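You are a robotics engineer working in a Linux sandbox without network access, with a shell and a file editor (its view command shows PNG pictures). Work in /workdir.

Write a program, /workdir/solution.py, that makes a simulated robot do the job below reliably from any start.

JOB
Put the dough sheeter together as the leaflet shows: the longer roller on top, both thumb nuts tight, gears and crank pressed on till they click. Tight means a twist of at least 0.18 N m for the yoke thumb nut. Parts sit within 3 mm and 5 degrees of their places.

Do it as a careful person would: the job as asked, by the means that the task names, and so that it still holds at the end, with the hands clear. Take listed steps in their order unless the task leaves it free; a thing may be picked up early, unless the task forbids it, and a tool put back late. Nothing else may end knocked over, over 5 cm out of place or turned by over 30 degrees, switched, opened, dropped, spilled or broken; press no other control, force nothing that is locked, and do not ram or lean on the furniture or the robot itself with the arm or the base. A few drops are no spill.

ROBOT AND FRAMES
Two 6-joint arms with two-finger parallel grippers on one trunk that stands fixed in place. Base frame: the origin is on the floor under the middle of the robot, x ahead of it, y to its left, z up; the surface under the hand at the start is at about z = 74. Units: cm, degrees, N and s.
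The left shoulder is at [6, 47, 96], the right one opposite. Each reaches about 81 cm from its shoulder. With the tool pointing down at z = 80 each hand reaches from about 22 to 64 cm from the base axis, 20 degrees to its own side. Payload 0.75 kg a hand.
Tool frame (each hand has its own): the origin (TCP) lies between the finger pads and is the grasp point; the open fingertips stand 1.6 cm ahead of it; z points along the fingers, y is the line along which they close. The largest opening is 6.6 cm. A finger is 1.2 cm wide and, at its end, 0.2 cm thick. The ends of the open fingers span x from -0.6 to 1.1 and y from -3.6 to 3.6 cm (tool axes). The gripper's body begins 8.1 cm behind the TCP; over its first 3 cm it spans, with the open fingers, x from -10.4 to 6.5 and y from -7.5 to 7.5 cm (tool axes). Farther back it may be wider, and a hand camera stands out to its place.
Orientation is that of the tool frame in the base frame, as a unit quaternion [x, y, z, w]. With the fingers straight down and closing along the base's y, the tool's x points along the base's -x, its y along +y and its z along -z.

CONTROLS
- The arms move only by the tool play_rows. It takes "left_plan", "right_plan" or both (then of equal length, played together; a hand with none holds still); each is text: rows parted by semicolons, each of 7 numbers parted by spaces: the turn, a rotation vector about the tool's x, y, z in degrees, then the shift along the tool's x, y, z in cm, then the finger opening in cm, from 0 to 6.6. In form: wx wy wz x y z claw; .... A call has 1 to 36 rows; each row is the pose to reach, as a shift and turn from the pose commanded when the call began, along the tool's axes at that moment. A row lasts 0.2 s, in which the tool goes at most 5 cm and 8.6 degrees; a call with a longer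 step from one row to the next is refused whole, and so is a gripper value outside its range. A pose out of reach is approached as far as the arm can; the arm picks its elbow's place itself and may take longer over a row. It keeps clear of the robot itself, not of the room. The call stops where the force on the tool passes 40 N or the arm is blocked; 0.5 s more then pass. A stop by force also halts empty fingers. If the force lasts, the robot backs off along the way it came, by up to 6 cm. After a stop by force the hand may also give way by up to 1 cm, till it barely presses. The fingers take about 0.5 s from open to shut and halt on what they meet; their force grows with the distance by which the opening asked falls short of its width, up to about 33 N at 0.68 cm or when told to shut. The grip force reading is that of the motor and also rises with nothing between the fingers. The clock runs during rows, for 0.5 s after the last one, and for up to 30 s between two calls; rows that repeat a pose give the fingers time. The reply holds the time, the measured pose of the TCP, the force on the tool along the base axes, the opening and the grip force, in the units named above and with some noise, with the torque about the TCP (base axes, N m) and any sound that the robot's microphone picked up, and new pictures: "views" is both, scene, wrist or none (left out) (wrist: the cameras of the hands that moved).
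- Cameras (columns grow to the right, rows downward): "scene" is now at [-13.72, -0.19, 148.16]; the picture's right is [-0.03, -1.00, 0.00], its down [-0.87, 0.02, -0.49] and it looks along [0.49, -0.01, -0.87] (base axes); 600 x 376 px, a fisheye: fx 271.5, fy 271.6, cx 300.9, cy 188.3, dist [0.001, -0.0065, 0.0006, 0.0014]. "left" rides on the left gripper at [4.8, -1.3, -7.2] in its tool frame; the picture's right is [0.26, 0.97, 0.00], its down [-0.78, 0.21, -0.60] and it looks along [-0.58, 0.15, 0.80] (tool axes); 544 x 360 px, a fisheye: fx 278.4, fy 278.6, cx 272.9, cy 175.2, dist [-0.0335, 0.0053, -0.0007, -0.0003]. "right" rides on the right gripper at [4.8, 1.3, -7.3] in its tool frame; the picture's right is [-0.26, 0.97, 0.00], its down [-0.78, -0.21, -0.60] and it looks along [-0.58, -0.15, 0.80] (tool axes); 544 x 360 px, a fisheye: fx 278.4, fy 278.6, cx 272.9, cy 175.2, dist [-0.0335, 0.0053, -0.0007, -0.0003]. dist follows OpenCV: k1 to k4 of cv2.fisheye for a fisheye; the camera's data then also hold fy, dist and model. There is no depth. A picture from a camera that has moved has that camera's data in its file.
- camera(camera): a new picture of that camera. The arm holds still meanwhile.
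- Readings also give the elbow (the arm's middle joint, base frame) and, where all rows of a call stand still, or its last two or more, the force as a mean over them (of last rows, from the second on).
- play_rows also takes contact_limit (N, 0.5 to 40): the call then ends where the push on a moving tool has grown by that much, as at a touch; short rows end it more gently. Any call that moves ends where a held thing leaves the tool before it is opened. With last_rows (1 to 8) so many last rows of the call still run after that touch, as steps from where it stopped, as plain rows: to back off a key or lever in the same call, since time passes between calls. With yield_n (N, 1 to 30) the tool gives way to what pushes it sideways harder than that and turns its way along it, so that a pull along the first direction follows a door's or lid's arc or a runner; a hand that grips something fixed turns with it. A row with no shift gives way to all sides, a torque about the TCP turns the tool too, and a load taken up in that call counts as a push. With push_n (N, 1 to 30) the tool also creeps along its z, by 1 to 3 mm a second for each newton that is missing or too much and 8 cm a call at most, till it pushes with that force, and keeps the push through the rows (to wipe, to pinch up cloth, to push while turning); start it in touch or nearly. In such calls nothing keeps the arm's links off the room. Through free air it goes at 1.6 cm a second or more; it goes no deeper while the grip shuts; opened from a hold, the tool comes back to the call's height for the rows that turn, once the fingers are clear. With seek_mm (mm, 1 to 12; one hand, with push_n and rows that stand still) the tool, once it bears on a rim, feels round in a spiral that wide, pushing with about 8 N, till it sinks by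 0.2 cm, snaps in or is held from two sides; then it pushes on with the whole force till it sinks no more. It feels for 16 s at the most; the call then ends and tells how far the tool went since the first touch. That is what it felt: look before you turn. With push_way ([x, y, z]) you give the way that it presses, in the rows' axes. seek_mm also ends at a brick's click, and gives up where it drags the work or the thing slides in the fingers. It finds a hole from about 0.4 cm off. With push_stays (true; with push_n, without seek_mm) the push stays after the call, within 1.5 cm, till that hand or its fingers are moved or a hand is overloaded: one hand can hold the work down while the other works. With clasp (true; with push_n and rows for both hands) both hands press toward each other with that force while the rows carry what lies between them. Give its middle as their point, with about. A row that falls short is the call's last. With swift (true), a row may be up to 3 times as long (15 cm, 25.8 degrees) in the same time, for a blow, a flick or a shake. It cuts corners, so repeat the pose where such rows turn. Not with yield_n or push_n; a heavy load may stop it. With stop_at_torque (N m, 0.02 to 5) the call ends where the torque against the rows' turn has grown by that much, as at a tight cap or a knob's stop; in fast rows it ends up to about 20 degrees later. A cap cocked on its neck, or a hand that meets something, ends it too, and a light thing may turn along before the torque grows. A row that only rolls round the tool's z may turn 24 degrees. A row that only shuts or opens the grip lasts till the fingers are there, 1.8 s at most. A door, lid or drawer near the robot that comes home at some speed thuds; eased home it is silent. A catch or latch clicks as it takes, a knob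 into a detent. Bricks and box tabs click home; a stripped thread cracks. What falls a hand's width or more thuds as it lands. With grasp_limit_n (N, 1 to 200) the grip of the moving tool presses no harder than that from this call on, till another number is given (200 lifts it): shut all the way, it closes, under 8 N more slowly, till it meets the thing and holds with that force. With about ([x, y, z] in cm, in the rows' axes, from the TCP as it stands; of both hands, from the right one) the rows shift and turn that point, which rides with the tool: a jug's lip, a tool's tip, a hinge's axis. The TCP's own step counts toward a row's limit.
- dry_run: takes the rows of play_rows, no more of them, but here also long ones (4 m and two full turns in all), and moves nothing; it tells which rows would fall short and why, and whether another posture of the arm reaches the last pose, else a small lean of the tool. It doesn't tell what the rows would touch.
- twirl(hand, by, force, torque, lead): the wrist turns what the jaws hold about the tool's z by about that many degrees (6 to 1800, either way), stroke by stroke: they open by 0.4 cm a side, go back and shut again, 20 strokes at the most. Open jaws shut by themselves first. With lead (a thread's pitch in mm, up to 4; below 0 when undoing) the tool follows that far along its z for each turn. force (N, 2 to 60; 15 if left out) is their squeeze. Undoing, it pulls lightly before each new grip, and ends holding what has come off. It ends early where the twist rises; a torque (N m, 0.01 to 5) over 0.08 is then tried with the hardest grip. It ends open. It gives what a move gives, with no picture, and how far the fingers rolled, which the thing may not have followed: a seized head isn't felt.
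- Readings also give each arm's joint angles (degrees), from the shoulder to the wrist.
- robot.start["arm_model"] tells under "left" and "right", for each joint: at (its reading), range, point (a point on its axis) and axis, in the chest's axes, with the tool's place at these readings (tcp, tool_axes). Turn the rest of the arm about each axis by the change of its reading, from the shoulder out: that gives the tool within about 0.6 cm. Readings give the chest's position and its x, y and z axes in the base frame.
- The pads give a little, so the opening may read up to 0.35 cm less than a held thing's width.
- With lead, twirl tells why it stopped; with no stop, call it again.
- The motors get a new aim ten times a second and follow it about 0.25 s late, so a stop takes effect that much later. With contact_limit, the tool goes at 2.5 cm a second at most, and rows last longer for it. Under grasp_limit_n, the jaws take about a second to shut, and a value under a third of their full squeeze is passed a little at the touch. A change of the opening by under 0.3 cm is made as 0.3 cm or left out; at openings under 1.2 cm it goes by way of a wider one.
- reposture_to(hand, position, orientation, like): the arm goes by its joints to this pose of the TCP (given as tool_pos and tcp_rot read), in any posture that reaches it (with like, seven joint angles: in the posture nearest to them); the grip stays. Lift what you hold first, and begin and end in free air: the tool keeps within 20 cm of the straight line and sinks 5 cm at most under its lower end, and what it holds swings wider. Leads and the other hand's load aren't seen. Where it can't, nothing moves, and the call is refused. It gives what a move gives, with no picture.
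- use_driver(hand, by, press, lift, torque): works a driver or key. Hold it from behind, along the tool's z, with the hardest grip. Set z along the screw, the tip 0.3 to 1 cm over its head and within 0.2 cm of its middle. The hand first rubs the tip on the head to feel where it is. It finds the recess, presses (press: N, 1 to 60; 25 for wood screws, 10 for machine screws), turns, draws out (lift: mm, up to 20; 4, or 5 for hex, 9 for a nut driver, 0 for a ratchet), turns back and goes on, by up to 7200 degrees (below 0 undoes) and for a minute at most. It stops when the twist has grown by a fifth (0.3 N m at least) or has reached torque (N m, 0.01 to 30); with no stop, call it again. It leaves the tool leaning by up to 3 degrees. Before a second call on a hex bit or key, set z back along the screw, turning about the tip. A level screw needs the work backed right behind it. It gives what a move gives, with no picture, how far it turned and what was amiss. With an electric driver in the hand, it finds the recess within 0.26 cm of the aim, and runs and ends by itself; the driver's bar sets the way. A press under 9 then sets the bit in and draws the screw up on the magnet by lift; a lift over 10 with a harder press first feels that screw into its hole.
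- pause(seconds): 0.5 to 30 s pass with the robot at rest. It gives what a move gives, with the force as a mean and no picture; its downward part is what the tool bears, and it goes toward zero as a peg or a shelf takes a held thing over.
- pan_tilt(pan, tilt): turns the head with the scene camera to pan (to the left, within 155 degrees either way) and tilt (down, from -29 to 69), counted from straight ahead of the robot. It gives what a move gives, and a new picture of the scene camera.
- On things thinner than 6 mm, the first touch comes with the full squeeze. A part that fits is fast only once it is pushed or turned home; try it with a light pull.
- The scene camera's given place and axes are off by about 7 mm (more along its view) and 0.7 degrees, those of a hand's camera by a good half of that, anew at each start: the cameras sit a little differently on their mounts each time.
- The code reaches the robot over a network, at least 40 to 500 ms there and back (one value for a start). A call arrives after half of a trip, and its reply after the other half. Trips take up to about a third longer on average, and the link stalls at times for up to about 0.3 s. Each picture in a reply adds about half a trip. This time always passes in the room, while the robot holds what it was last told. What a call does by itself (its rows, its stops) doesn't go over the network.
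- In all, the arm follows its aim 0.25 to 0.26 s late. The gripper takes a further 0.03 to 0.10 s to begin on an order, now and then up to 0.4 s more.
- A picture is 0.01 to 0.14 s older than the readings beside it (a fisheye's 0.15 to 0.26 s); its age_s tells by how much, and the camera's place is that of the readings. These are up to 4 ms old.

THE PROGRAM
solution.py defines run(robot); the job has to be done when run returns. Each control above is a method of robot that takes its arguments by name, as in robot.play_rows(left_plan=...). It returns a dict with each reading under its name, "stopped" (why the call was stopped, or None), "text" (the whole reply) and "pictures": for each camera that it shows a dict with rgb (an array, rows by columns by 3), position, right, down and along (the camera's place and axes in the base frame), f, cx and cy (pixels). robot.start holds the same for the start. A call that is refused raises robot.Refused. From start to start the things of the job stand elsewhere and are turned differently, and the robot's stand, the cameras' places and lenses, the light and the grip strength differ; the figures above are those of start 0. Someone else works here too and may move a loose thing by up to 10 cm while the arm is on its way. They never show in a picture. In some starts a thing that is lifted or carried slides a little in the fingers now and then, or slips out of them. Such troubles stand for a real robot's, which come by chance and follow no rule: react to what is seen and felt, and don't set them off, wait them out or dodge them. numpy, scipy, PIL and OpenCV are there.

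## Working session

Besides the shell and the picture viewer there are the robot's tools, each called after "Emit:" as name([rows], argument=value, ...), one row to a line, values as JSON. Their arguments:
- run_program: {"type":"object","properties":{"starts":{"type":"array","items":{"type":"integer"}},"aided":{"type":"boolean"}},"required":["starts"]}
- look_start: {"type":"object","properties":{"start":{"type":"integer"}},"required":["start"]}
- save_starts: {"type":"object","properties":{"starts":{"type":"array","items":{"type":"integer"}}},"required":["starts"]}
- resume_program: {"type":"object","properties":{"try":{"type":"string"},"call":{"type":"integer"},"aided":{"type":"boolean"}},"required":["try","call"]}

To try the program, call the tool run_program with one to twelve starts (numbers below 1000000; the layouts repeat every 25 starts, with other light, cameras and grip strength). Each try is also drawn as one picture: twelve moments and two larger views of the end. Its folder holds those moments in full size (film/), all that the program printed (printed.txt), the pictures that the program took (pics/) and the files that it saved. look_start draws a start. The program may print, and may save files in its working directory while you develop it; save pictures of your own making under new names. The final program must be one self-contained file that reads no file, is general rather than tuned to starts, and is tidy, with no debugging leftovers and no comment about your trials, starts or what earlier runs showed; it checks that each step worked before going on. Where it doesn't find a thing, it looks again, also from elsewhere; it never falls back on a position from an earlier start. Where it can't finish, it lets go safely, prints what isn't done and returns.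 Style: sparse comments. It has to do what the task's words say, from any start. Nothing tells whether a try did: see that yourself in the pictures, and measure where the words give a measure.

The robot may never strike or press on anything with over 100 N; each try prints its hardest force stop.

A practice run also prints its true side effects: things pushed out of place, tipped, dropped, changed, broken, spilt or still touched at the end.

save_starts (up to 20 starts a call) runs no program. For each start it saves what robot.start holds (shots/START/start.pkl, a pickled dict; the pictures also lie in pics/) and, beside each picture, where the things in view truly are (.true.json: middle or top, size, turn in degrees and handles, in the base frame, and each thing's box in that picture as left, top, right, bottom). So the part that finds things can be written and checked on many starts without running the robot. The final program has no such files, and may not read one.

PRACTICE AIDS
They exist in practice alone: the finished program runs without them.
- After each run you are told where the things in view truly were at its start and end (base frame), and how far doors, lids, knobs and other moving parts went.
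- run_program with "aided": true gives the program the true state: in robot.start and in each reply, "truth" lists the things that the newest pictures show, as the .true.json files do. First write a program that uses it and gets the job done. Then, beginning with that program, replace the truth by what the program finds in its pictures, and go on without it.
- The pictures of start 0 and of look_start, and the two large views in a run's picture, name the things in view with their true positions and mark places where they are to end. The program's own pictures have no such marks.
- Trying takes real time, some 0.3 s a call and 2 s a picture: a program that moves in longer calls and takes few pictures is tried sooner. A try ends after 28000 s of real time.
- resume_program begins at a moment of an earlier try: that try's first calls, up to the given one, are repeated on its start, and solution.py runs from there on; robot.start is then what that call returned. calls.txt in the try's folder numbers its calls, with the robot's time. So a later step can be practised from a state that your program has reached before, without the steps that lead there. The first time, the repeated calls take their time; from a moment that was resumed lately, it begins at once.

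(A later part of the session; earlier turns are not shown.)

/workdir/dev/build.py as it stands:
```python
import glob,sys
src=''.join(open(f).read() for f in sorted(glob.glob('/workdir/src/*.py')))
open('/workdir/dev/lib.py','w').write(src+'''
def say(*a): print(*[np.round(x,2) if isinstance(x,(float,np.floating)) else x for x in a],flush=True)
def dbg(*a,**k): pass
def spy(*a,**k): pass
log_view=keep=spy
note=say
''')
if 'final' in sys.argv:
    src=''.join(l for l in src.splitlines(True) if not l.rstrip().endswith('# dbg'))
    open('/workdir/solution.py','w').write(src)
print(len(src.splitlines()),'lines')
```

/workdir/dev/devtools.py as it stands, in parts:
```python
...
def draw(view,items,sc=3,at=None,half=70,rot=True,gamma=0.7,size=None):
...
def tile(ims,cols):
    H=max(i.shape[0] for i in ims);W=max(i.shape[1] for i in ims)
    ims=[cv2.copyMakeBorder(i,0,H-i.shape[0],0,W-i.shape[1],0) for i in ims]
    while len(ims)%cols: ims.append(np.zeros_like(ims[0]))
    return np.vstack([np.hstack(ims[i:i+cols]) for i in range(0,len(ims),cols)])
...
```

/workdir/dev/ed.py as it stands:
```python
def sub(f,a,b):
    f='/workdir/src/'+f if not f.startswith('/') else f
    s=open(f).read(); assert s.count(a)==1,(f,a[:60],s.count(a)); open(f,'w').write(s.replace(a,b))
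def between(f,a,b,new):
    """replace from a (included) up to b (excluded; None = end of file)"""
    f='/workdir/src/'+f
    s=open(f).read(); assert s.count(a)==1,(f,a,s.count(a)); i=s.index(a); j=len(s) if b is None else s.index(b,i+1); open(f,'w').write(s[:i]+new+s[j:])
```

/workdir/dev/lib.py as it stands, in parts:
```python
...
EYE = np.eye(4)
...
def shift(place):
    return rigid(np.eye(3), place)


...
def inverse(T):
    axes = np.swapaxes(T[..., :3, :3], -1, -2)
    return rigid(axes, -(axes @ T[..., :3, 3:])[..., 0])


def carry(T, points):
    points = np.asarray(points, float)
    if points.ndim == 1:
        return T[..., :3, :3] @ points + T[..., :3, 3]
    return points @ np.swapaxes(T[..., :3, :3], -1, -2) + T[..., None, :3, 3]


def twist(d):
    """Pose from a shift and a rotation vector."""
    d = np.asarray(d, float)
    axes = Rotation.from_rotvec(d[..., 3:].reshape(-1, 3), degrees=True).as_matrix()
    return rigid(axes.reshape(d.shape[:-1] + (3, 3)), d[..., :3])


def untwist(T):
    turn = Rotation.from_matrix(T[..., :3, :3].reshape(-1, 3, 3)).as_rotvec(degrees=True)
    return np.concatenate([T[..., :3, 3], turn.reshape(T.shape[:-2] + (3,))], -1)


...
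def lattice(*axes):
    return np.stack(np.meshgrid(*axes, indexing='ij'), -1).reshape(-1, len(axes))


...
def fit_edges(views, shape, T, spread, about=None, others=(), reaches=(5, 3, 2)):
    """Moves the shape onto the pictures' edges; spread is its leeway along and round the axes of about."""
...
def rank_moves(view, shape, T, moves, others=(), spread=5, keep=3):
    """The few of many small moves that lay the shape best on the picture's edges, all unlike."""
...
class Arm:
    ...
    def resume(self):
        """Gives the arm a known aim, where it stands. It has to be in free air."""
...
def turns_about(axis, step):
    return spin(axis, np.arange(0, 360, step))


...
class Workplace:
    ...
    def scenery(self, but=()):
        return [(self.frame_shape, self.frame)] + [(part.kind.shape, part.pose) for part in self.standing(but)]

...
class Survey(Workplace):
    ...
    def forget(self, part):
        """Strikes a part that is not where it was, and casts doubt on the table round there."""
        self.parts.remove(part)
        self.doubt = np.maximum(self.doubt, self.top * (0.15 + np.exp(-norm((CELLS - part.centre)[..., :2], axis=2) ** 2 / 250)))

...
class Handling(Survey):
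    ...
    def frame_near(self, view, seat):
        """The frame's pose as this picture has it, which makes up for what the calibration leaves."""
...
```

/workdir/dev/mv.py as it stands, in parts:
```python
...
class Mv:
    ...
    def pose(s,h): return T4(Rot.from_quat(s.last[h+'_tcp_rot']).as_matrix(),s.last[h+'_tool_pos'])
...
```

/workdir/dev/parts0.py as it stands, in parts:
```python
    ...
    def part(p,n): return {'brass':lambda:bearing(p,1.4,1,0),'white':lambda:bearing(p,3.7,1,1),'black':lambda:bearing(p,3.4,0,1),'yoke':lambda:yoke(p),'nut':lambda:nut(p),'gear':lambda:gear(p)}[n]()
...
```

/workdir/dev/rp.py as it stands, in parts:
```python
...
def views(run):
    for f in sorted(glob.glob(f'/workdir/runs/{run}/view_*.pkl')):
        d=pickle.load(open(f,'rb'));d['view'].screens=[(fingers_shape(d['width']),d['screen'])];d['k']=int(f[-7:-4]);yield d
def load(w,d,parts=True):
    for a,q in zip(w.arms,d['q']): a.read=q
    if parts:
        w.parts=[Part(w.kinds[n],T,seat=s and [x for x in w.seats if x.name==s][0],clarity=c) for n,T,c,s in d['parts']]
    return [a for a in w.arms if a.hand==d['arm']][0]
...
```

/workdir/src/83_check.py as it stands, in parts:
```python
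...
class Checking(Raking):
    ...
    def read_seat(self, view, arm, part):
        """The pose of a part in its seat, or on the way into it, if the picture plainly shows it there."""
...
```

```bash
cd /workdir; cat src/83_check.py; cat src/85_job.py
```

```text
# ---------------------------------------------------------------- checking a seat

class Checking(Raking):
    def colour_of(self, view, arm, part, others):
        """How much of what the picture should show of a part has its colour."""
        glance = self.glance(view, arm)
        if glance is None:
            return 0
        pixels = np.argwhere(glance.silhouette(part.kind.painted, part.pose))[:, ::-1]
        pixels = pixels[view.inside(pixels)][::len(pixels) // 300 + 1]
        if not len(pixels):
            return 0
        reach = norm(part.centre - view.eye) + np.linspace(-1, 1, 100) * part.kind.shape.radius
        points = view.eye + view.rays(pixels)[:, None] * reach[:, None]
        inside = part.kind.solid.nearest(carry(inverse(part.pose), points)) < 0
        shown = inside.any(1) & ~view.hidden(points[np.arange(len(points)), inside.argmax(1)], others)
        return view.lookup(glance.shares[part.kind.colour], pixels[shown]).sum() / (shown.sum() + 5)

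    def read_seat(self, view, arm, part):
        """The pose of a part in its seat, or on the way into it, if the picture plainly shows it there."""
        seat, shape = part.seat, part.kind.shape
        log_view(self, view, arm, part, 'seated')  # dbg
        tweak = self.frame_near(view, seat) @ inverse(self.frame)
        others = [(other, tweak @ T) for other, T in self.scenery([part])]
        axes = tweak @ self.frame @ shift(seat.pose[:3, 3])
        along = np.abs(seat.way)
        turns = np.arange(-180, 180, 4) if seat.kind.name == 'crank' else np.arange(-16, 17, 4) if seat.snaps else [0]
        steps = lattice(np.arange(-0.75, seat.depth + 0.3, 0.15), turns)
        moves = axes @ twist(np.c_[-steps[:, :1] * seat.way, steps[:, 1:] * along]) @ inverse(axes)
        spread = np.r_[0.04 + 0.16 * along, 0.7 + 4 * seat.snaps * along]
        fits = [fit_edges([view], shape, T, spread, axes, others, (4, 3, 2))
                for T in [tweak @ part.pose] + rank_moves(view, shape, tweak @ part.home, moves, others)]
        fit = max(fits, key=lambda fit: fit.quality + 0.08 * (fit is fits[0]))
        colour = self.colour_of(view, arm, Part(part.kind, fit.pose), others)
        say('  seated', fit.quality, fit.support, colour, 'short', self.shortfall(seat, inverse(tweak) @ fit.pose))  # dbg
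        if fit.support > 25 and (fit.quality > 0.66 or fit.quality + colour ** 2 / 2 > 0.8):
            return inverse(tweak) @ fit.pose
        return None

    def shortfall(self, seat, pose):
        middle = seat.kind.shape.centre * (Z if seat.snaps else 1)
        return (carry(seat.pose, middle) - carry(inverse(self.frame) @ pose, middle)) @ seat.way

    def view_seat(self, part):
        """Brings a camera to where it sees much of a seated part, from the side. Returns the arm."""
        shape, others, fingers, choices = part.kind.shape, self.scenery([part]), fingers_shape(OPEN), []
        for arm in self.arms:
            for q in self.viewpoints(arm, np.tile(part.centre, (1500, 1)), (16, 26), lowest=15)[:25]:
                tool = arm.chain.tool(q)
                view = arm.lens.copy(tool @ arm.mount, None)
                view.screens = [(fingers, tool)]
                *_, rate, weights = view.edges(shape, part.pose, others)
                choices.append((np.abs(rate @ self.frame[:3, :3] @ part.seat.way) @ weights / (15 + travel(arm.q, q)), arm, q))
        if not choices:
            raise Setback(f'the {part.seat.name} cannot be looked at')
        _, arm, q = max(choices, key=lambda choice: choice[0])
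        self.go(arm, q, OPEN)
        return arm

    def seated(self, part, arm=None, thread=1):
        """Looks whether a part is down in its seat, a nut but for its thread. One that is not there at all is lost."""
        seat, stuck = part.seat, []
        for look in range(5):
            arm = arm if arm and not look else self.view_seat(part)
            pose = self.read_seat(arm.look(), arm, part)
            if pose is None:
                continue
            if part.clicked or (self.shortfall(seat, pose) < 0.38 + thread * seat.thread and not seat.snaps):
                part.pose = part.pose @ spin(Z, seat.snaps * untwist(inverse(part.pose) @ pose)[5])
                return True
            stuck.append(pose)
            if len(stuck) == 2:
                part.pose = pose
                return False
        self.forget(part)
        raise Setback(f'the {seat.name} is not in its seat')

    def take_back(self, part):
        """Draws a stuck part out again."""
        seat, planner, turns = part.seat, Planner(self, part), part.kind.turns
        out = -(seat.depth + 3 - self.shortfall(seat, part.pose)) * self.frame[:3, :3] @ seat.way
        site = Site(part.pose @ turns, np.zeros(len(turns)), seat, np.tile(out, (len(turns), 1)))
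        stance = planner.search([site, *planner.relay_sites(80), seat_site(seat, self.frame)], part.kind.grips)[1]
        if stance is None:
            raise Setback(f'the {seat.name} is stuck out of reach')
        self.go(stance.arm, stance.arm.chain.joints(stance.clear), self.widest(part, stance))
        self.take(part, stance)


# ---------------------------------------------------------------- the job

class Assembly(Checking):
    def pick_up(self, seat):
        """Ends with a part for the seat in a hand."""
        for _ in range(8):
            self.look_for(self.kinds.values(), min(self.patience, 6))
            self.patience = 6 * self.complete()
            if not any(part.certain for part in self.loose(seat.kind)):
                self.look_for([seat.kind], 15)
            plans = [(Planner(self, part).fetch(seat), part) for part in self.loose(seat.kind) if part.certain]
            if not plans:
                raise Setback(f'no {seat.kind.name} was found')
            (cost, first, _), part = min(plans, key=lambda plan: plan[0][0])
            if part.kind.colour != 'steel' and min(cost, 80) > AWKWARD + 10 * self.raked.count(seat):
                self.raked.append(seat)
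                if self.rake_out(part):
                    continue
            if first is None:
                raise Setback(f'the {seat.kind.name} cannot be reached')
            say(seat.name, 'cost', cost, first.arm.hand, 'direct' if _.site.seat else 'relay', part.centre, 't', self.robot.t, 'call', self.robot.n)  # dbg
            ready = self.hover(part, first)
            if ready:
                return self.take(*ready)
            if not any(norm(other.centre - part.centre) > 0.8 for other in self.loose(seat.kind)):
                self.mishaps.append(first.tool)
        raise Setback(f'no {seat.kind.name} could be taken up')

    def bring(self, seat):
        """Ends with a part for the seat in a hand, just before the seat."""
        if any(part.kind is not seat.kind for part in self.held.values()):
            self.lay_aside()
        for _ in range(8):
            if not self.held:
                self.pick_up(seat)
            (arm, part), = self.held.items()
            stance = Planner(self, part).onward(arm, seat)
            if not stance.site.seat:
                self.lay(stance)
                continue
            self.move(arm, arm.chain.joints(stance.clear), rest=2)
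            view = arm.look()
            if self.check_hold(arm, view):
                return Approach(arm, part, stance, self.frame_near(view, seat), self.frame)
        raise Setback(f'the {seat.name} could not be brought to the frame')

    def put_in(self, approach):
        arm, part, seat = approach.arm, approach.part, approach.seat
        say('  short', approach.short, 'z', arm.tool[:3, 2], arm.hand)  # dbg
        part.seat, part.home = seat, shift(seat.thread * Z) @ self.frame @ approach.home
        arm.way_out = approach.tool(seat.depth + 2)
        self.mishaps.append(approach.tool(approach.short))
        approach.line_up(seat.catches[0])
        for catch in seat.catches:
            approach.feel_past(catch)
        if seat.snaps:
            approach.press_home()
        elif not seat.thread:
            approach.lower()
        say('  down', approach.left, approach.offset, arm.reading('wrist_force'))  # dbg
        self.mishaps.pop()
        self.let_go(arm, arm.width + 0.6)
        part.pose = part.home
        if abs(arm.tool[:3, 1] @ self.frame[:3, :3] @ seat.way) > 0.15:
            arm.way_out = arm.way_out @ shift(-2.5 * Z)
            arm.slide(arm.tool @ shift(-2.5 * Z))
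        arm.back_out()
        if not self.seated(part, arm):
            raise Setback(f'the {seat.name} is not down in its seat')

    def tighten(self, nut):
        home = self.frame @ nut.seat.pose
        turning = Turning(*best_stroke(self, nut, home))
        arm, above = turning.arm, shift(3 * Z) @ turning.tools[0]
        say('tighten', arm.hand, above[:3, 2], turning.angles[-1])  # dbg
        self.go(arm, arm.chain.joints(above), NUT_OPENING)
        pose = self.read_seat(arm.look(), arm, nut)
        height, most = self.shortfall(nut.seat, nut.pose if pose is None else pose), 0
        arm.way_out = above
        for _ in range(int(8 + 12 * 360 / turning.angles[-1])):
            turned, resisted = turning.run_down(height)
            height -= PITCH * turned / 360
            nut.pose = shift(max(height, 0) * Z) @ home
            if height < (0.3 if resisted else -0.25):
                most = max(most, turning.twist_home())
            if most > TIGHT or height < -0.45:
                break
        arm.back_out()
        if most > TIGHT:
            nut.pose = home
        down, name = self.seated(nut, arm, thread=0), nut.seat.name
        if down and most < 0.15:
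            nut.pose = home @ flips(1.2)[1]
            self.take_back(nut)
            raise Setback(f'the {name} spins freely and has to be turned over')
        if not (down and most > TIGHT):
            raise Setback(f'the {name} is not tight on its yoke')

    def fit(self, seat):
        if seat.name == 'red gear':
            mate = self.occupant(self.seats[self.seats.index(seat) - 1])
            phase = untwist(inverse(self.frame @ mate.seat.pose) @ mate.pose)[5]
            seat.turns = spin(Z, 18 - phase) @ turns_about(Z, 36)
        part = self.occupant(seat)
        if part and not self.seated(part):
            self.take_back(part)
        if not self.occupant(seat):
            self.put_in(self.bring(seat))
        if seat.thread:
            self.tighten(self.occupant(seat))

    def persist(self, step, *arguments, tries=7):
        """Repeats a step until it has worked."""
        for left in reversed(range(tries)):
            try:
                self.recover()
                return step(*arguments)
            except (Setback, self.robot.Refused) as setback:
                note('SETBACK', *[a.name for a in arguments], str(setback).split(';')[0][-70:], 'call', self.robot.n)  # dbg
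                if not left:
                    raise Setback(str(setback)) from None

    def assemble(self):
        if self.calibration is None:
            self.persist(self.set_up, tries=3)
        for seat in self.seats:
            if seat not in self.done:
                keep(self, f's{self.seats.index(seat)}')  # dbg
                if seat.name == 'left yoke':
                    with contextlib.suppress(Setback):
                        self.persist(self.gather, tries=3)
                self.persist(self.fit, seat)
                self.done.append(seat)

    def clear_hands(self):
        """Lays down what a hand still holds, and draws both arms back."""
        self.lay_aside()
        for arm in self.arms:
            self.park(arm)


def run(robot):
    job = Assembly(robot)
    try:
        job.assemble()
        print('The dough sheeter is put together.')
    except Setback as setback:
        print(f'Stopped, since {setback}. Not done:', ', '.join(seat.name for seat in job.seats if seat not in job.done))
    try:
        job.persist(job.clear_hands, tries=4)
    except Setback as setback:
        print(f'The hands are not clear: {setback}.')
```

```bash
cd /workdir; cat runs/046_start1088/log.txt | tail -n 150 | cut -c1-220 | head -120; cat dev/full.py
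```

```text
  turned 41.2 2.39 [ 0.05  0.   -0.04] [-2.7 -2.5 -2.4] [-0.1  -0.36 -0.12] 1467.8
  at [ 0.25 -0.08  0.22  0.31 -0.56  0.23]
  twist 6 5.93 [ 0.1  -0.03  0.  ] [ 0.8  0.  -7.1] 2.39
  twist 12 11.51 [ 0.16 -0.08  0.03] [ 0.6 -0.2 -9.5] 2.39
  twist 18 17.49 [ 0.16 -0.13  0.04] [ 0.2 -0.6 -9.7] 2.39
  twist 24 23.42 [-0.05  0.08  0.05] [ 2.9  2.  -6.5] 2.39
  twist 30 29.54 [-0.02  0.12  0.02] [ 5.2  4.9 -1.9] 2.39
  twist 36 35.74 [-0.16  0.17  0.06] [ 4.6  3.5 -1.5] 2.39
  at [ 0.02  0.04 -0.05  0.05  0.2   0.84]
  turned 139.33 2.39 [ 0.07 -0.03  0.04] [ -5.4  -7.6 -11.9] [ 0.01 -0.01 -0.05] 1511.6
  at [ 0.06  0.05  0.19  0.25 -0.19 -0.01]
   the right arm stopped: stopped in row 4 (right hand): the torque grew by the amount asked; the commanded pose is now the measured one
  turned 9.86 2.39 [ 0.03  0.06 -0.02] [-3.6 -4.  -3.4] [-0.05  0.07  0.19] 1528.2
  at [-0.06 -0.12 -0.09 -0.17  0.29  0.95]
  twist 6 4.97 [ 0.11 -0.05  0.05] [  1.8   1.8 -11.8] 2.44
  twist 12 10.81 [0.04 0.02 0.05] [  4.1   4.1 -10.2] 2.44
  twist 18 17.19 [-0.08  0.17  0.01] [ 7.6  7.3 -3.6] 2.42
  twist 24 23.23 [-0.03  0.08  0.06] [ 6.7  5.8 -5.7] 2.42
  twist 30 29.0 [-0.07  0.19  0.03] [ 8.   7.9 -3.5] 2.39
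  twist 36 34.91 [-0.11  0.08  0.05] [ 6.5  4.4 -7.3] 2.39
  at [-0.08 -0.   -0.18 -0.19  0.47  0.64]
  turned 139.26 2.39 [ 0.11 -0.21  0.06] [ -5.   -6.5 -15.5] [-0.01 -0.02 -0.16] 1570.2
  at [-0.04  0.04  0.26  0.43 -0.36  1.03]
  turned 139.05 2.39 [ 0.01 -0.06  0.01] [ -4.7  -6.4 -10.4] [0.   0.01 0.25] 1590.6
  at [ 0.09 -0.01 -0.04  0.4  -0.25  1.3 ]
  turned 139.25 2.39 [ 0.03 -0.14  0.  ] [ -5.6  -6.3 -11.7] [-0.03  0.01 -0.  ] 1610.2
  at [-0.02  0.11 -0.32 -0.08 -0.02  1.35]
  turned 139.13 2.39 [ 0.15 -0.24  0.03] [ -3.3  -5.4 -15.9] [ 0.1  -0.05 -0.28] 1631.4
  at [ 0.01  0.04  0.27  0.4  -0.13  1.15]
  turned 139.44 2.39 [ 0.12 -0.1   0.03] [-8.4 -8.3 -9.4] [ 0.01 -0.    0.24] 1651.3
  at [ 0.09  0.13  0.31  0.49 -0.53  0.87]
   the right arm stopped: stopped in row 23 (right hand): the held thing left the tool; the commanded pose is now the measured one
  turned 125.56 0.0 [-0.01 -0.05 -0.01] [-1.7 -2.5 -0.4] [0.23 0.22 1.34] 1674.3
  at [-0.03 -0.02  0.14  0.21 -0.11 -0.07]
  twist 6 4.22 [-0.11  0.15  0.28] [ 7.9  6.9 -1.5] 2.47
  twist 12 10.65 [-0.03  0.13  0.17] [ 7.4  7.5 -0.6] 2.47
  twist 18 17.43 [-0.1   0.15  0.05] [ 7.3  6.8 -0.5] 2.42
  twist 24 23.08 [-0.08  0.13  0.09] [ 8.   8.7 -1.3] 2.39
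  twist 30 27.27 [-0.01  0.02  0.38] [ 4.4  4.9 -5.1] 2.39
  twist 36 33.45 [-0.04  0.16  0.42] [8.6 7.3 0.3] 2.44
  [view 88 seated]
  frame [-0.01  0.03  0.01 -0.08 -0.02 -0.02] q 0.7 211.98
  seated 0.74 56.87 0.88 short -0.02
== checkpoint s12 after call 630
white gear cost 0.0 right direct [ 34.49 -38.6   75.1 ] t 1709.6 call 630
  [view 89 table]
  hover [ 0.06 -0.03  0.    0.01 -0.01  0.  ] 11.12 16
  at part [-0.03  0.03 -0.03 -0.05  0.17  0.03] open 4.46
  width 1.9 of 2.06 z [-0. -0. -1.] [0.2 0.4 3.9]
  [view 90 hold]
  hold  [-0.02 -0.01 -0.02 -0.08 -0.02  0.25] q 0.65 | loose [ 0.01  0.   -0.1  -0.1  -0.19  0.33] 0.66
  [view 91 hold]
  hold  [ 0.01 -0.01 -0.01 -0.17  0.02 -0.3 ] q 0.64 | loose [ 0.04  0.01 -0.1  -0.73  0.04 -0.58] 0.65
  frame [ 0.03  0.05  0.04  0.02 -0.03 -0.  ] q 0.69 78.14
  short 0.0 z [ 0.01  1.   -0.  ] right
  lined up [ 0.07 -2.49 -0.02  0.12  0.09 -0.13]
  feel 2.0 left 1.75 [ 0.19 -1.75 -0.03  0.03  0.3  -0.26] [-7.2 -5.6  4.7]
  feel 2.0 left 1.31 [ 0.09 -1.31 -0.02  0.   -0.54 -0.2 ] [ 1.7  0.7 -3.9]
  feel 2.0 left 1.31 [ 0.09 -1.31 -0.02  0.   -0.54 -0.2 ] [ 1.7  0.7 -3.9]
  feel 2.0 left 1.31 [ 0.09 -1.31 -0.02  0.   -0.54 -0.2 ] [ 1.7  0.7 -3.9]
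  press 9 [-1.45  8.5   1.48] [-0.04 -0.02 -0.01 -0.03  0.2   0.08] []
  press 16 [-2.81 15.68  1.75] [-0.04  0.   -0.03 -0.01  0.31 -0.05] []
  press 21 [ 2.29 21.41 -1.6 ] [-0.04  0.05 -0.05 -0.12  0.46 -0.16] ['snap']
  down -0.06 [-0.03  0.06 -0.03 -0.1   0.43 -0.14] [ 1.4  1.  -3.7]
  [view 92 seated]
  frame [ 0.02  0.07  0.02 -0.03 -0.04  0.01] q 0.71 87.41
  seated 0.69 151.6 0.55 short 0.11
== checkpoint s13 after call 650
red gear cost 0.28 right direct [ 62.27 -19.57  75.1 ] t 1758.8 call 650
  [view 93 table]
  hover [-0.05  0.06  0.    0.01 -0.01 -0.01] 11.75 16
  at part [ 0.1  -0.06 -0.02 -0.13 -0.32  0.06] open 4.46
  width 1.92 of 2.06 z [ 0.3   0.24 -0.92] [0.3 0.4 4.5]
  [view 94 hold]
  hold  [-0.05 -0.01 -0.01 -0.05  0.1  -1.04] q 0.63 | loose [-0.03 -0.01 -0.05 -0.29  0.36 -1.22] 0.63
  [view 95 hold]
  hold  [-0.   -0.01 -0.01  0.02  0.1  -0.24] q 0.64 | loose [ 0.02  0.01 -0.04 -0.25  1.1  -0.45] 0.65
  frame [ 0.03  0.05  0.01  0.12 -0.08 -0.11] q 0.7 115.03
  short 0.0 z [-0.18  0.92 -0.33] right
  lined up [ 0.03 -3.93 -0.01 -0.06 -0.14 -0.37]
  feel 3.5 left 3.22 [ 0.12 -3.22 -0.05 -0.15 -0.17 -0.42] [-10.5  -8.5   4.1]
  feel 3.5 left 2.73 [-0.03 -2.73  0.    0.03 -0.09  0.17] [-2.   0.8 -0.1]
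  feel 3.5 left 2.73 [-0.03 -2.73  0.    0.03 -0.09  0.17] [-2.   0.8 -0.1]
  feel 3.5 left 2.73 [-0.03 -2.73  0.    0.03 -0.09  0.17] [-2.   0.8 -0.1]
  feel 0.95 left 0.42 [ 0.01 -0.42  0.01 -0.11  0.12 -0.06] [-4.5 -1.5  1.2]
  feel 0.95 left 0.42 [ 0.01 -0.42  0.01 -0.11  0.12 -0.06] [-4.5 -1.5  1.2]
  feel 0.95 left 0.42 [ 0.01 -0.42  0.01 -0.11  0.12 -0.06] [-4.5 -1.5  1.2]
  feel 0.95 left 0.42 [ 0.01 -0.42  0.01 -0.11  0.12 -0.06] [-4.5 -1.5  1.2]
  press 9 [-0.95  9.47  1.01] [-0.06  0.02 -0.02  0.01 -0.28  0.29] []
  press 16 [-2.29 16.96 -0.31] [-0.02  0.05 -0.07 -0.06 -0.56  0.24] []
  press 21 [ 1.84 20.28 -0.28] [-0.11  0.09 -0.04 -0.04 -0.64  0.36] ['snap']
  down -0.1 [-0.08  0.1  -0.04 -0.05 -0.76  0.34] [ 4.7  0.7 -4.6]
  [view 96 seated]
  frame [ 0.03  0.02  0.01  0.05 -0.1  -0.08] q 0.72 165.11
  seated 0.63 131.24 0.97 short 0.03
== checkpoint s14 after call 674
crank cost 3.08 right direct [ 59.5  -32.55  75.01] t 1817.5 call 674
  [view 97 table]
  hover [-0.2   0.01  0.   -0.07  0.02 -0.16] 5.28 16
  at part [ 0.05 -0.03  0.03 -0.08 -0.14 -0.11] open 4.5
  width 2.11 of 2.1 z [ 0.04 -0.13 -0.99] [3.8 2.5 6.4]
  [view 98 hold]
  hold  [ 0.11  0.04 -0.01 -0.43  0.48  0.51] q 0.67 | loose [ 0.17  0.   -0.06 -1.03  2.09  0.54] 0.69
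  [view 99 hold]
  hold  [ 0.04 -0.01 -0.01 -0.29  0.31  0.21] q 0.69 | loose [ 0.06 -0.03  0.   -0.98  1.14  0.07] 0.69
  frame [-0.05  0.08  0.    0.03  0.01  0.01] q 0.69 36.6
  short 0.0 z [ 0.25  0.12 -0.96] right
  lined up [-0.03 -1.75 -0.03  0.04  0.05 -0.17]
  feel 1.3 left 0.54 [ 0.05 -0.54 -0.02  0.06  0.07 -0.28] [-4.  -3.5  0.1]
  feel 1.3 left 0.54 [ 0.05 -0.54 -0.02  0.06  0.07 -0.28] [-4.  -3.5  0.1]
  feel 1.3 left 0.54 [ 0.05 -0.54 -0.02  0.06  0.07 -0.28] [-4.  -3.5  0.1]
  feel 1.3 left 0.54 [ 0.05 -0.54 -0.02  0.06  0.07 -0.28] [-4.  -3.5  0.1]
  press 9 [-1.22  8.95  0.51] [ 0.06 -0.1  -0.01 -0.04 -0.01 -0.07] []
  press 16 [ 1.1  17.62  1.3 ] [ 0.02  0.02 -0.    0.06  0.   -0.13] ['snap']
  down 0.03 [ 0.06 -0.03  0.04 -0.03 -0.16  0.17] [-0.5  0.8 -1.4]
  [view 100 seated]
  frame [ 0.    0.01  0.    0.01  0.02 -0.03] q 0.72 47.52
  seated 0.33 32.8 0.0 short -0.09
  [view 101 seated]
  frame [-0.02  0.07 -0.    0.03  0.03 -0.  ] q 0.68 156.22
import sys; sys.path.insert(0,'/workdir/dev')
from exp import *
def run(robot):
    job(start(robot))
```

```bash
cd /workdir/dev; cat v1.py; cat rp.py; grep -n -A2 "view 10[0-4] seated" ../runs/046_start1088/log.txt; python v1.py 046_start1088 100,101,102,103,104 70
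```

```text
from rp import *
# python v1.py run k,k,k [half] : logged views with the parts as believed
run=sys.argv[1];ks=eval('['+sys.argv[2]+']');half=int(sys.argv[3]) if len(sys.argv)>3 else 0
w=resume(f'{run}/ck_cal.pkl',None);ims=[]
for d in views(run):
    if d['k'] not in ks: continue
    arm=load(w,d);v=d['view'];t=w.parts[d['target']] if d['target'] is not None else None
    if d.get('held'): t=w.parts[d['held'][0]];t.pose=arm.tool@d['held'][1]
    items=[(p.kind.shape,p.pose,(255,0,255),w.scenery([p])) for p in w.parts if half==0 or p is t]
    im=draw(v,items,at=t.centre,half=half,size=390,rot=False) if half and t else draw(v,items,sc=1.15,rot=False)
    cv2.putText(im,f'{d["k"]} {d.get("tag")}',(4,16),0,.55,(255,255,0),2);ims.append(im)
cv2.imwrite('../tmp/a.png',tile(ims,min(len(ims),5 if half else 3)))
from exp import *
import glob
def views(run):
    for f in sorted(glob.glob(f'/workdir/runs/{run}/view_*.pkl')):
        d=pickle.load(open(f,'rb'));d['view'].screens=[(fingers_shape(d['width']),d['screen'])];d['k']=int(f[-7:-4]);yield d
def load(w,d,parts=True):
    for a,q in zip(w.arms,d['q']): a.read=q
    if parts:
        w.parts=[Part(w.kinds[n],T,seat=s and [x for x in w.seats if x.name==s][0],clarity=c) for n,T,c,s in d['parts']]
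    return [a for a in w.arms if a.hand==d['arm']][0]
def show(g,tag):
    return [(p.kind.name[:6],*map(float,x)) for p,*x in getattr(g,'judged',[])[:3]]
504:  [view 100 seated]
505-  frame [ 0.    0.01  0.    0.01  0.02 -0.03] q 0.72 47.52
506-  seated 0.33 32.8 0.0 short -0.09
507:  [view 101 seated]
508-  frame [-0.02  0.07 -0.    0.03  0.03 -0.  ] q 0.68 156.22
509-  seated 0.49 63.2 0.72 short 0.04
510:  [view 102 seated]
511-  frame [-0.02  0.07  0.01  0.03  0.03  0.01] q 0.7 145.28
512-  seated 0.49 63.69 0.62 short 0.0
513:  [view 103 seated]
514-  frame [-0.    0.03 -0.01 -0.08  0.02  0.15] q 0.71 121.73
515-  seated 0.48 61.34 0.76 short 0.01
516:  [view 104 seated]
517-  frame [-0.01  0.06  0.02  0.05 -0.   -0.06] q 0.71 120.54
518-  seated 0.49 57.35 0.6 short -0.02
```

View /workdir/tmp/a.png

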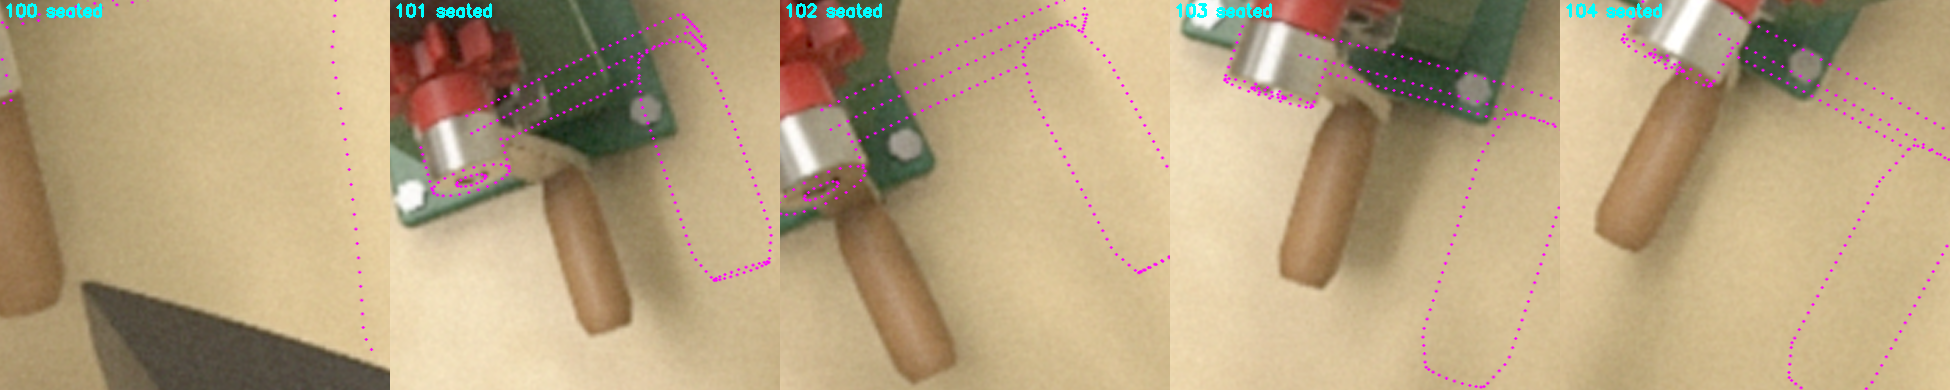

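```bash
cd /workdir/dev; cat > v5.py <<'E'
from rp import *
import lib
run=sys.argv[1];ks=eval('['+sys.argv[2]+']')
w=resume(f'{run}/ck_cal.pkl',None);ims=[]
w2=resume(f'{run}/ck_s14.pkl',None)
for d in views(run):
    if d['k'] not in ks: continue
    arm=load(w,d);v=d['view'];part=w.parts[d['target']]
    part.home=part.pose
    seat, shape = part.seat, part.kind.shape
    tweak = w.frame_near(v, seat) @ inverse(w.frame)
    others = [(other, tweak @ T) for other, T in w.scenery([part])]
    axes = tweak @ w.frame @ shift(seat.pose[:3, 3])
    along = np.abs(seat.way)
    turns = np.arange(-180, 180, 4)
    steps = lattice(np.arange(-0.75, seat.depth + 0.3, 0.15), turns)
    moves = axes @ twist(np.c_[-steps[:, :1] * seat.way, steps[:, 1:] * along]) @ inverse(axes)
    spread = np.r_[0.04 + 0.16 * along, 0.7 + 4 * seat.snaps * along]
    fits = [fit_edges([v], shape, T, spread, axes, others, (4, 3, 2)) for T in rank_moves(v, shape, tweak @ part.home, moves, others)]
    print(d['k'],[(round(f.quality,2),round(f.support),untwist(inverse(part.pose)@f.pose).round(1)) for f in fits])
    fit=max(fits,key=lambda f:f.quality)
    im=draw(v,[(shape,fit.pose,(255,0,255),others)],at=carry(fit.pose,shape.centre),half=70,size=480,rot=False);ims.append(im)
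cv2.imwrite('../tmp/a.png',tile(ims,len(ims)))
E
python v5.py 046_start1088 101,102,103,104; grep -n "def rank_moves" -A22 ../src/*.py; grep -n "def crank" -A22 ../src/*.py
```

```text
  frame [-0.02  0.07 -0.    0.03  0.03 -0.  ] q 0.68 156.22
101 [(np.float64(0.44), 51, array([ -0. ,  -0. ,  -0. ,  -0.2,   0.3, -99. ])), (np.float64(0.49), 63, array([ -0. ,  -0. ,  -0. ,  -0.1,   0.1, -85. ])), (np.float64(0.35), 44, array([ -0. ,  -0. ,   0.6,   0. ,   0.4, -98.8]))]
  frame [-0.02  0.07  0.01  0.03  0.03  0.01] q 0.7 145.28
102 [(np.float64(0.43), 51, array([  0. ,   0. ,  -0.1,  -0.3,   0.1, -97.4])), (np.float64(0.35), 43, array([  0. ,   0. ,   0.4,  -0.6,  -0. , -97.4])), (np.float64(0.49), 64, array([  0. ,   0. ,  -0.1,  -0.2,   0. , -83.5]))]
  frame [-0.    0.03 -0.01 -0.08  0.02  0.15] q 0.71 121.73
103 [(np.float64(0.46), 51, array([  0. ,  -0. ,  -0. ,  -0.4,   0.1, -98.7])), (np.float64(0.48), 61, array([  0. ,  -0. ,  -0. ,  -0.2,  -0.1, -86.2])), (np.float64(0.42), 55, array([  0. ,  -0. ,   0.5,   0. ,   0.3, -90. ]))]
  frame [-0.01  0.06  0.02  0.05 -0.   -0.06] q 0.71 120.54
104 [(np.float64(0.48), 46, array([  0. ,   0. ,  -0.1,  -0.1,   0.1, -97.5])), (np.float64(0.49), 57, array([  0. ,   0. ,  -0.1,  -0.1,   0.2, -83.2])), (np.float64(0.41), 52, array([  0. ,   0. ,  -0.1,  -0. ,  -0.1, -79.1]))]
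../src/30_sight.py:165:def rank_moves(view, shape, T, moves, others=(), spread=5, keep=3):
../src/30_sight.py-166-    """The few of many small moves that lay the shape best on the picture's edges, all unlike."""
../src/30_sight.py-167-    points, _, normals, _, weights = view.edges(shape, T, others)
../src/30_sight.py-168-    some = np.flatnonzero(weights > 0.3)
../src/30_sight.py-169-    some = some[::max(1, len(some) // 200)]
../src/30_sight.py-170-    if not len(some):
../src/30_sight.py-171-        return [T]
../src/30_sight.py-172-    way = np.round(np.arctan2(normals[some, 1], normals[some, 0]) / np.pi * 12).astype(int) % 12
../src/30_sight.py-173-    scores = []
../src/30_sight.py-174-    for batch in np.array_split(moves, len(moves) // 500 + 1):
../src/30_sight.py-175-        u, v = np.clip(view.pixels(carry(batch, points[some])).round(), 0, view.size - 1).astype(int).T
../src/30_sight.py-176-        scores.append(view.edge_maps(spread)[way[:, None], v, u].mean(0))
../src/30_sight.py-177-    scores = np.concatenate(scores)
../src/30_sight.py-178-    marks = view.pixels(carry(moves, points[some[::max(1, len(some) // 10)]]))
../src/30_sight.py-179-    best = []
../src/30_sight.py-180-    for _ in range(keep):
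../src/30_sight.py-181-        i = scores.argmax()
../src/30_sight.py-182-        best.append(moves[i] @ T)
../src/30_sight.py-183-        scores[norm(marks - marks[i], axis=2).mean(1) < 1.5 * spread] = -1
../src/30_sight.py-184-    return best
../src/20_shapes.py:166:def crank_shape():
../src/20_shapes.py-167-    return Shape([drum(1.06, (0, 1.4)), block((0.7, 6.88), (-0.75, 0.75), (0, 0.5)),
../src/20_shapes.py-168-                  drum((0.68, 0.94, 0.94, 0.66), (0.5, 1.5, 5.35, 6), (6, 0))], [hole(0.41, 1.4), hole(0.41, 0, facing=-1)])
../src/20_shapes.py-169-
../src/20_shapes.py-170-
../src/20_shapes.py-171-TIP = np.array([0.34, 0, 1.6])
../src/20_shapes.py-172-
../src/20_shapes.py-173-
../src/20_shapes.py-174-def finger_solids(opening, side):
../src/20_shapes.py-175-    """In tool axes. The inner face leans, so that the opening is the gap between the tips."""
../src/20_shapes.py-176-    blade = [(x, y, z) for xs, thick, z in (((-0.17, 0.85), 0.16, 1.6), ((-1.85, 1.72), 1.7, -2.9),
../src/20_shapes.py-177-                                            ((-2.69, 2.15), 1.9, -5.1)) for x in xs for y in (0, thick)]
../src/20_shapes.py-178-    solids = [np.array(blade), drum(0.9, (0, 1.9), (1.86, -5.02), axis=1), block((-1.8, 1.9), (0, 1.9), (-8, -5))]
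../src/20_shapes.py-179-    return [np.c_[s[:, 0], side * (opening / 2 + 0.198 - 0.107 * s[:, 2] + s[:, 1]), s[:, 2]] for s in solids]
../src/20_shapes.py-180-
../src/20_shapes.py-181-
../src/20_shapes.py-182-def fingers_shape(opening):
../src/20_shapes.py-183-    screws = [(drum(0.075, [s * (opening / 2 + 0.85)], (-0.05 + 1.22 * k, -6.25), axis=1, n=8), -s * Y)
../src/20_shapes.py-184-              for s in SIDES for k in (-1, 0, 1)]
../src/20_shapes.py-185-    return Shape(finger_solids(opening, 1) + finger_solids(opening, -1), screws, step=0.15, edgeless=(2, 5))
--
../src/60_kinds.py:166:def crank_kind():
../src/60_kinds.py-167-    steep = np.arange(0, 91, 7.5)
../src/60_kinds.py-168-    grips = [Grips(grip_poses([0, -0.35 * t, level], s * X, -Z, -s * t * steep), 2.1, 8 * (level - 0.65) + (steep / 60) ** 2)
../src/60_kinds.py-169-             for s in SIDES for t in SIDES for level in (0.65, 0.85)]
../src/60_kinds.py-170-    grips += [Grips(grip_poses([3, 0.55 * t, 0.25], s * Z, t * Y, TILTS), 0.5, MAKESHIFT + LEANING) for s in SIDES for t in SIDES]
../src/60_kinds.py-171-    grips += [Grips(grip_poses([6, 0, level], s * X, -Z, np.arange(-135, 136, 15), 0) @ shift(0.45 * Z), 1.88, MAKESHIFT + level / 4)
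../src/60_kinds.py-172-              for s in SIDES for level in (2, 3.5)]
../src/60_kinds.py-173-    bulk = [rod(1.06, (0, 0, 0), 1.4 * Z), crate((0, 6.9), (-0.75, 0.75), (0, 0.5)), rod(0.95, (6, 0, 0.5), (6, 0, 6))]
../src/60_kinds.py-174-    shape = crank_shape()
../src/60_kinds.py-175-    return Kind('crank', 'wood', shape, bulk, EYE[None], [spin(X, 90) @ spin(Z, -1), spin(X, -90) @ spin(Z, 1), EYE],
../src/60_kinds.py-176-                grips, weight=0.07, painted=shape.solids[2:])
../src/60_kinds.py-177-
../src/60_kinds.py-178-
../src/60_kinds.py-179-def make_kinds():
../src/60_kinds.py-180-    rest = rest_shape()
../src/60_kinds.py-181-    kinds = [bearing_kind('bottom bearing', 'brass', 1.4, 1, 0, 0.25), bearing_kind('middle bearing', 'white', 3.7, 1, 1, 2.15),
../src/60_kinds.py-182-             bearing_kind('top bearing', 'black', 3.4, 0, 1, 2.15), roller_kind('lower roller', 10.75),
../src/60_kinds.py-183-             roller_kind('upper roller', 12.25), yoke_kind(), nut_kind(), gear_kind('white gear', 'white'),
../src/60_kinds.py-184-             gear_kind('red gear', 'red'), crank_kind(),
../src/60_kinds.py-185-             Kind('roller rest', 'wood', rest, [crate(*np.c_[s.min(0), s.max(0)]) for s in rest.solids], HALF_TURNS, [EYE])]
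../src/60_kinds.py-186-    return {kind.name: kind for kind in kinds}
../src/60_kinds.py-187-
../src/60_kinds.py-188-
```

View /workdir/tmp/a.png

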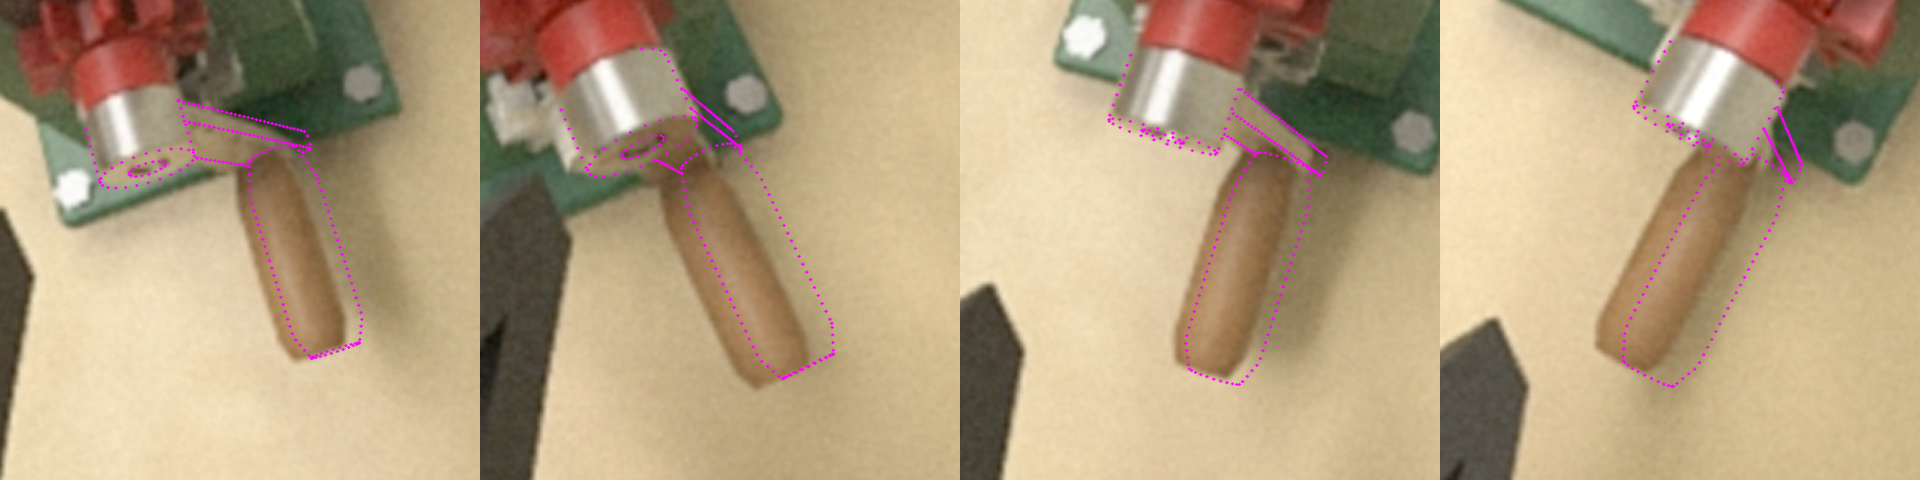

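```bash
cd /workdir/dev; cat > /tmp/e.py <<'E'
from ed import *
sub('83_check.py',"""        turns = np.arange(-180, 180, 4) if seat.kind.name == 'crank' else np.arange(-16, 17, 4) if seat.snaps else [0]
        steps = lattice(np.arange(-0.75, seat.depth + 0.3, 0.15), turns)
""","""        swings = turns_about(Z, 30) if seat.kind.name == 'crank' else [EYE]
        steps = lattice(np.arange(-0.75, seat.depth + 0.3, 0.15), np.arange(-16, 17, 4) if seat.snaps else [0])
""")
sub('83_check.py',"""        fits = [fit_edges([view], shape, T, spread, axes, others, (4, 3, 2))
                for T in [tweak @ part.pose] + rank_moves(view, shape, tweak @ part.home, moves, others)]
""","""        guesses = [T for swing in swings
                   for T in rank_moves(view, shape, tweak @ part.home @ swing, moves, others, keep=max(3 // len(swings), 1))]
        fits = [fit_edges([view], shape, T, spread, axes, others, (4, 3, 2)) for T in [tweak @ part.pose, *guesses]]
""")
sub('83_check.py',"""                return False
        self.forget(part)
""","""                return False
        if part.clicked:
            return True
        self.forget(part)
""")
E
PYTHONPATH=. python /tmp/e.py; python build.py; grep -n "def turns_about" -A4 ../src/*.py; grep -n "clicked" ../src/*.py
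cat > v6.py <<'E'
from rp import *
import time
for run in sys.argv[1:]:
    w=resume(f'{run}/ck_cal.pkl',None)
    for d in views(run):
        if d.get('tag')!='seated': continue
        arm=load(w,d);v=d['view'];part=w.parts[d['target']]
        if part.kind.name!='crank': continue
        part.home=part.pose;t=time.time()
        print(run,d['k']);p=w.read_seat(v,arm,part);print(p is not None and untwist(inverse(part.pose)@p).round(1),round(time.time()-t,1))
E
python v6.py 046_start1088 046_start86 046_start1017 046_start1075 046_start1019 046_start1095 2>&1 | grep -v "frame \|\[view"
```

```text
2915 lines
../src/60_kinds.py:19:def turns_about(axis, step):
../src/60_kinds.py-20-    return spin(axis, np.arange(0, 360, step))
../src/60_kinds.py-21-
../src/60_kinds.py-22-
../src/60_kinds.py-23-def products(a, b):
../src/60_kinds.py:196:    clicked: bool = False
../src/80_handle.py:46:        part.seat, part.clicked = None, False
../src/80_handle.py:232:        self.part.clicked = arm.heard('snap', 'click')
../src/80_handle.py:233:        if not self.part.clicked:
../src/83_check.py:71:            if part.clicked or (self.shortfall(seat, pose) < 0.38 + thread * seat.thread and not seat.snaps):
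../src/83_check.py:78:        if part.clicked:
046_start1088 100
  seated 0.72 57.41 0.74 short -0.07
[  0.   -0.   -0.1  -0.3  -0.  -89.8] 0.3
046_start1088 101
  seated 0.68 85.45 0.9 short 0.02
[  0.   -0.    0.   -0.2   0.2 -89.8] 0.3
046_start1088 102
  seated 0.68 82.63 0.94 short 0.0
[  0.1  -0.    0.   -0.3  -0.  -89.8] 0.4
046_start1088 103
  seated 0.67 81.99 0.92 short -0.04
[  0.   -0.   -0.   -0.3  -0.1 -90.1] 0.4
046_start1088 104
  seated 0.65 70.59 0.9 short -0.02
[  0.1  -0.   -0.   -0.3  -0.1 -89.8] 0.4
046_start86 127
  seated 0.71 120.28 0.9 short 0.12
[ -0.    0.    0.1  -0.6  -0.  -90.9] 0.3
046_start86 128
  seated 0.69 53.38 0.77 short -0.04
[ -0.    0.   -0.    0.1  -0.1 -90.7] 0.3
046_start1017 112
  seated 0.7 126.09 0.91 short -0.02
[  0.    0.   -0.    0.   -0.6 -89.9] 0.3
046_start1017 113
  seated 0.7 69.67 0.89 short -0.02
[ -0.    0.   -0.   -0.1   0.  -90. ] 0.4
046_start1017 114
  seated 0.69 77.89 0.94 short 0.0
[  0.   -0.    0.   -0.2  -0.  -90.3] 0.4
046_start1075 119
  seated 0.74 58.0 0.74 short -0.11
[  0.    0.   -0.1  -0.3  -0.1 -89.8] 0.3
046_start1075 120
  seated 0.66 71.93 0.91 short -0.03
[ -0.    0.   -0.   -0.1  -0.  -89.7] 0.3
046_start1075 121
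  seated 0.71 65.89 0.91 short -0.02
[  0.    0.   -0.   -0.2   0.  -89.9] 0.4
046_start1019 102
  seated 0.72 140.91 0.94 short -0.0
[ -0.    0.   -0.   -0.2  -0.3 -90.4] 0.3
046_start1019 103
  seated 0.7 63.77 0.86 short -0.07
[ -0.    0.   -0.1  -0.3  -0.2 -90.6] 0.4
046_start1095 99
  seated 0.71 139.42 0.94 short -0.03
[ -0.    0.   -0.   -0.4  -0.5 -90.3] 0.3
046_start1095 100
  seated 0.66 83.62 0.92 short -0.01
[ -0.    0.   -0.   -0.2  -0.2 -90.3] 0.4
```

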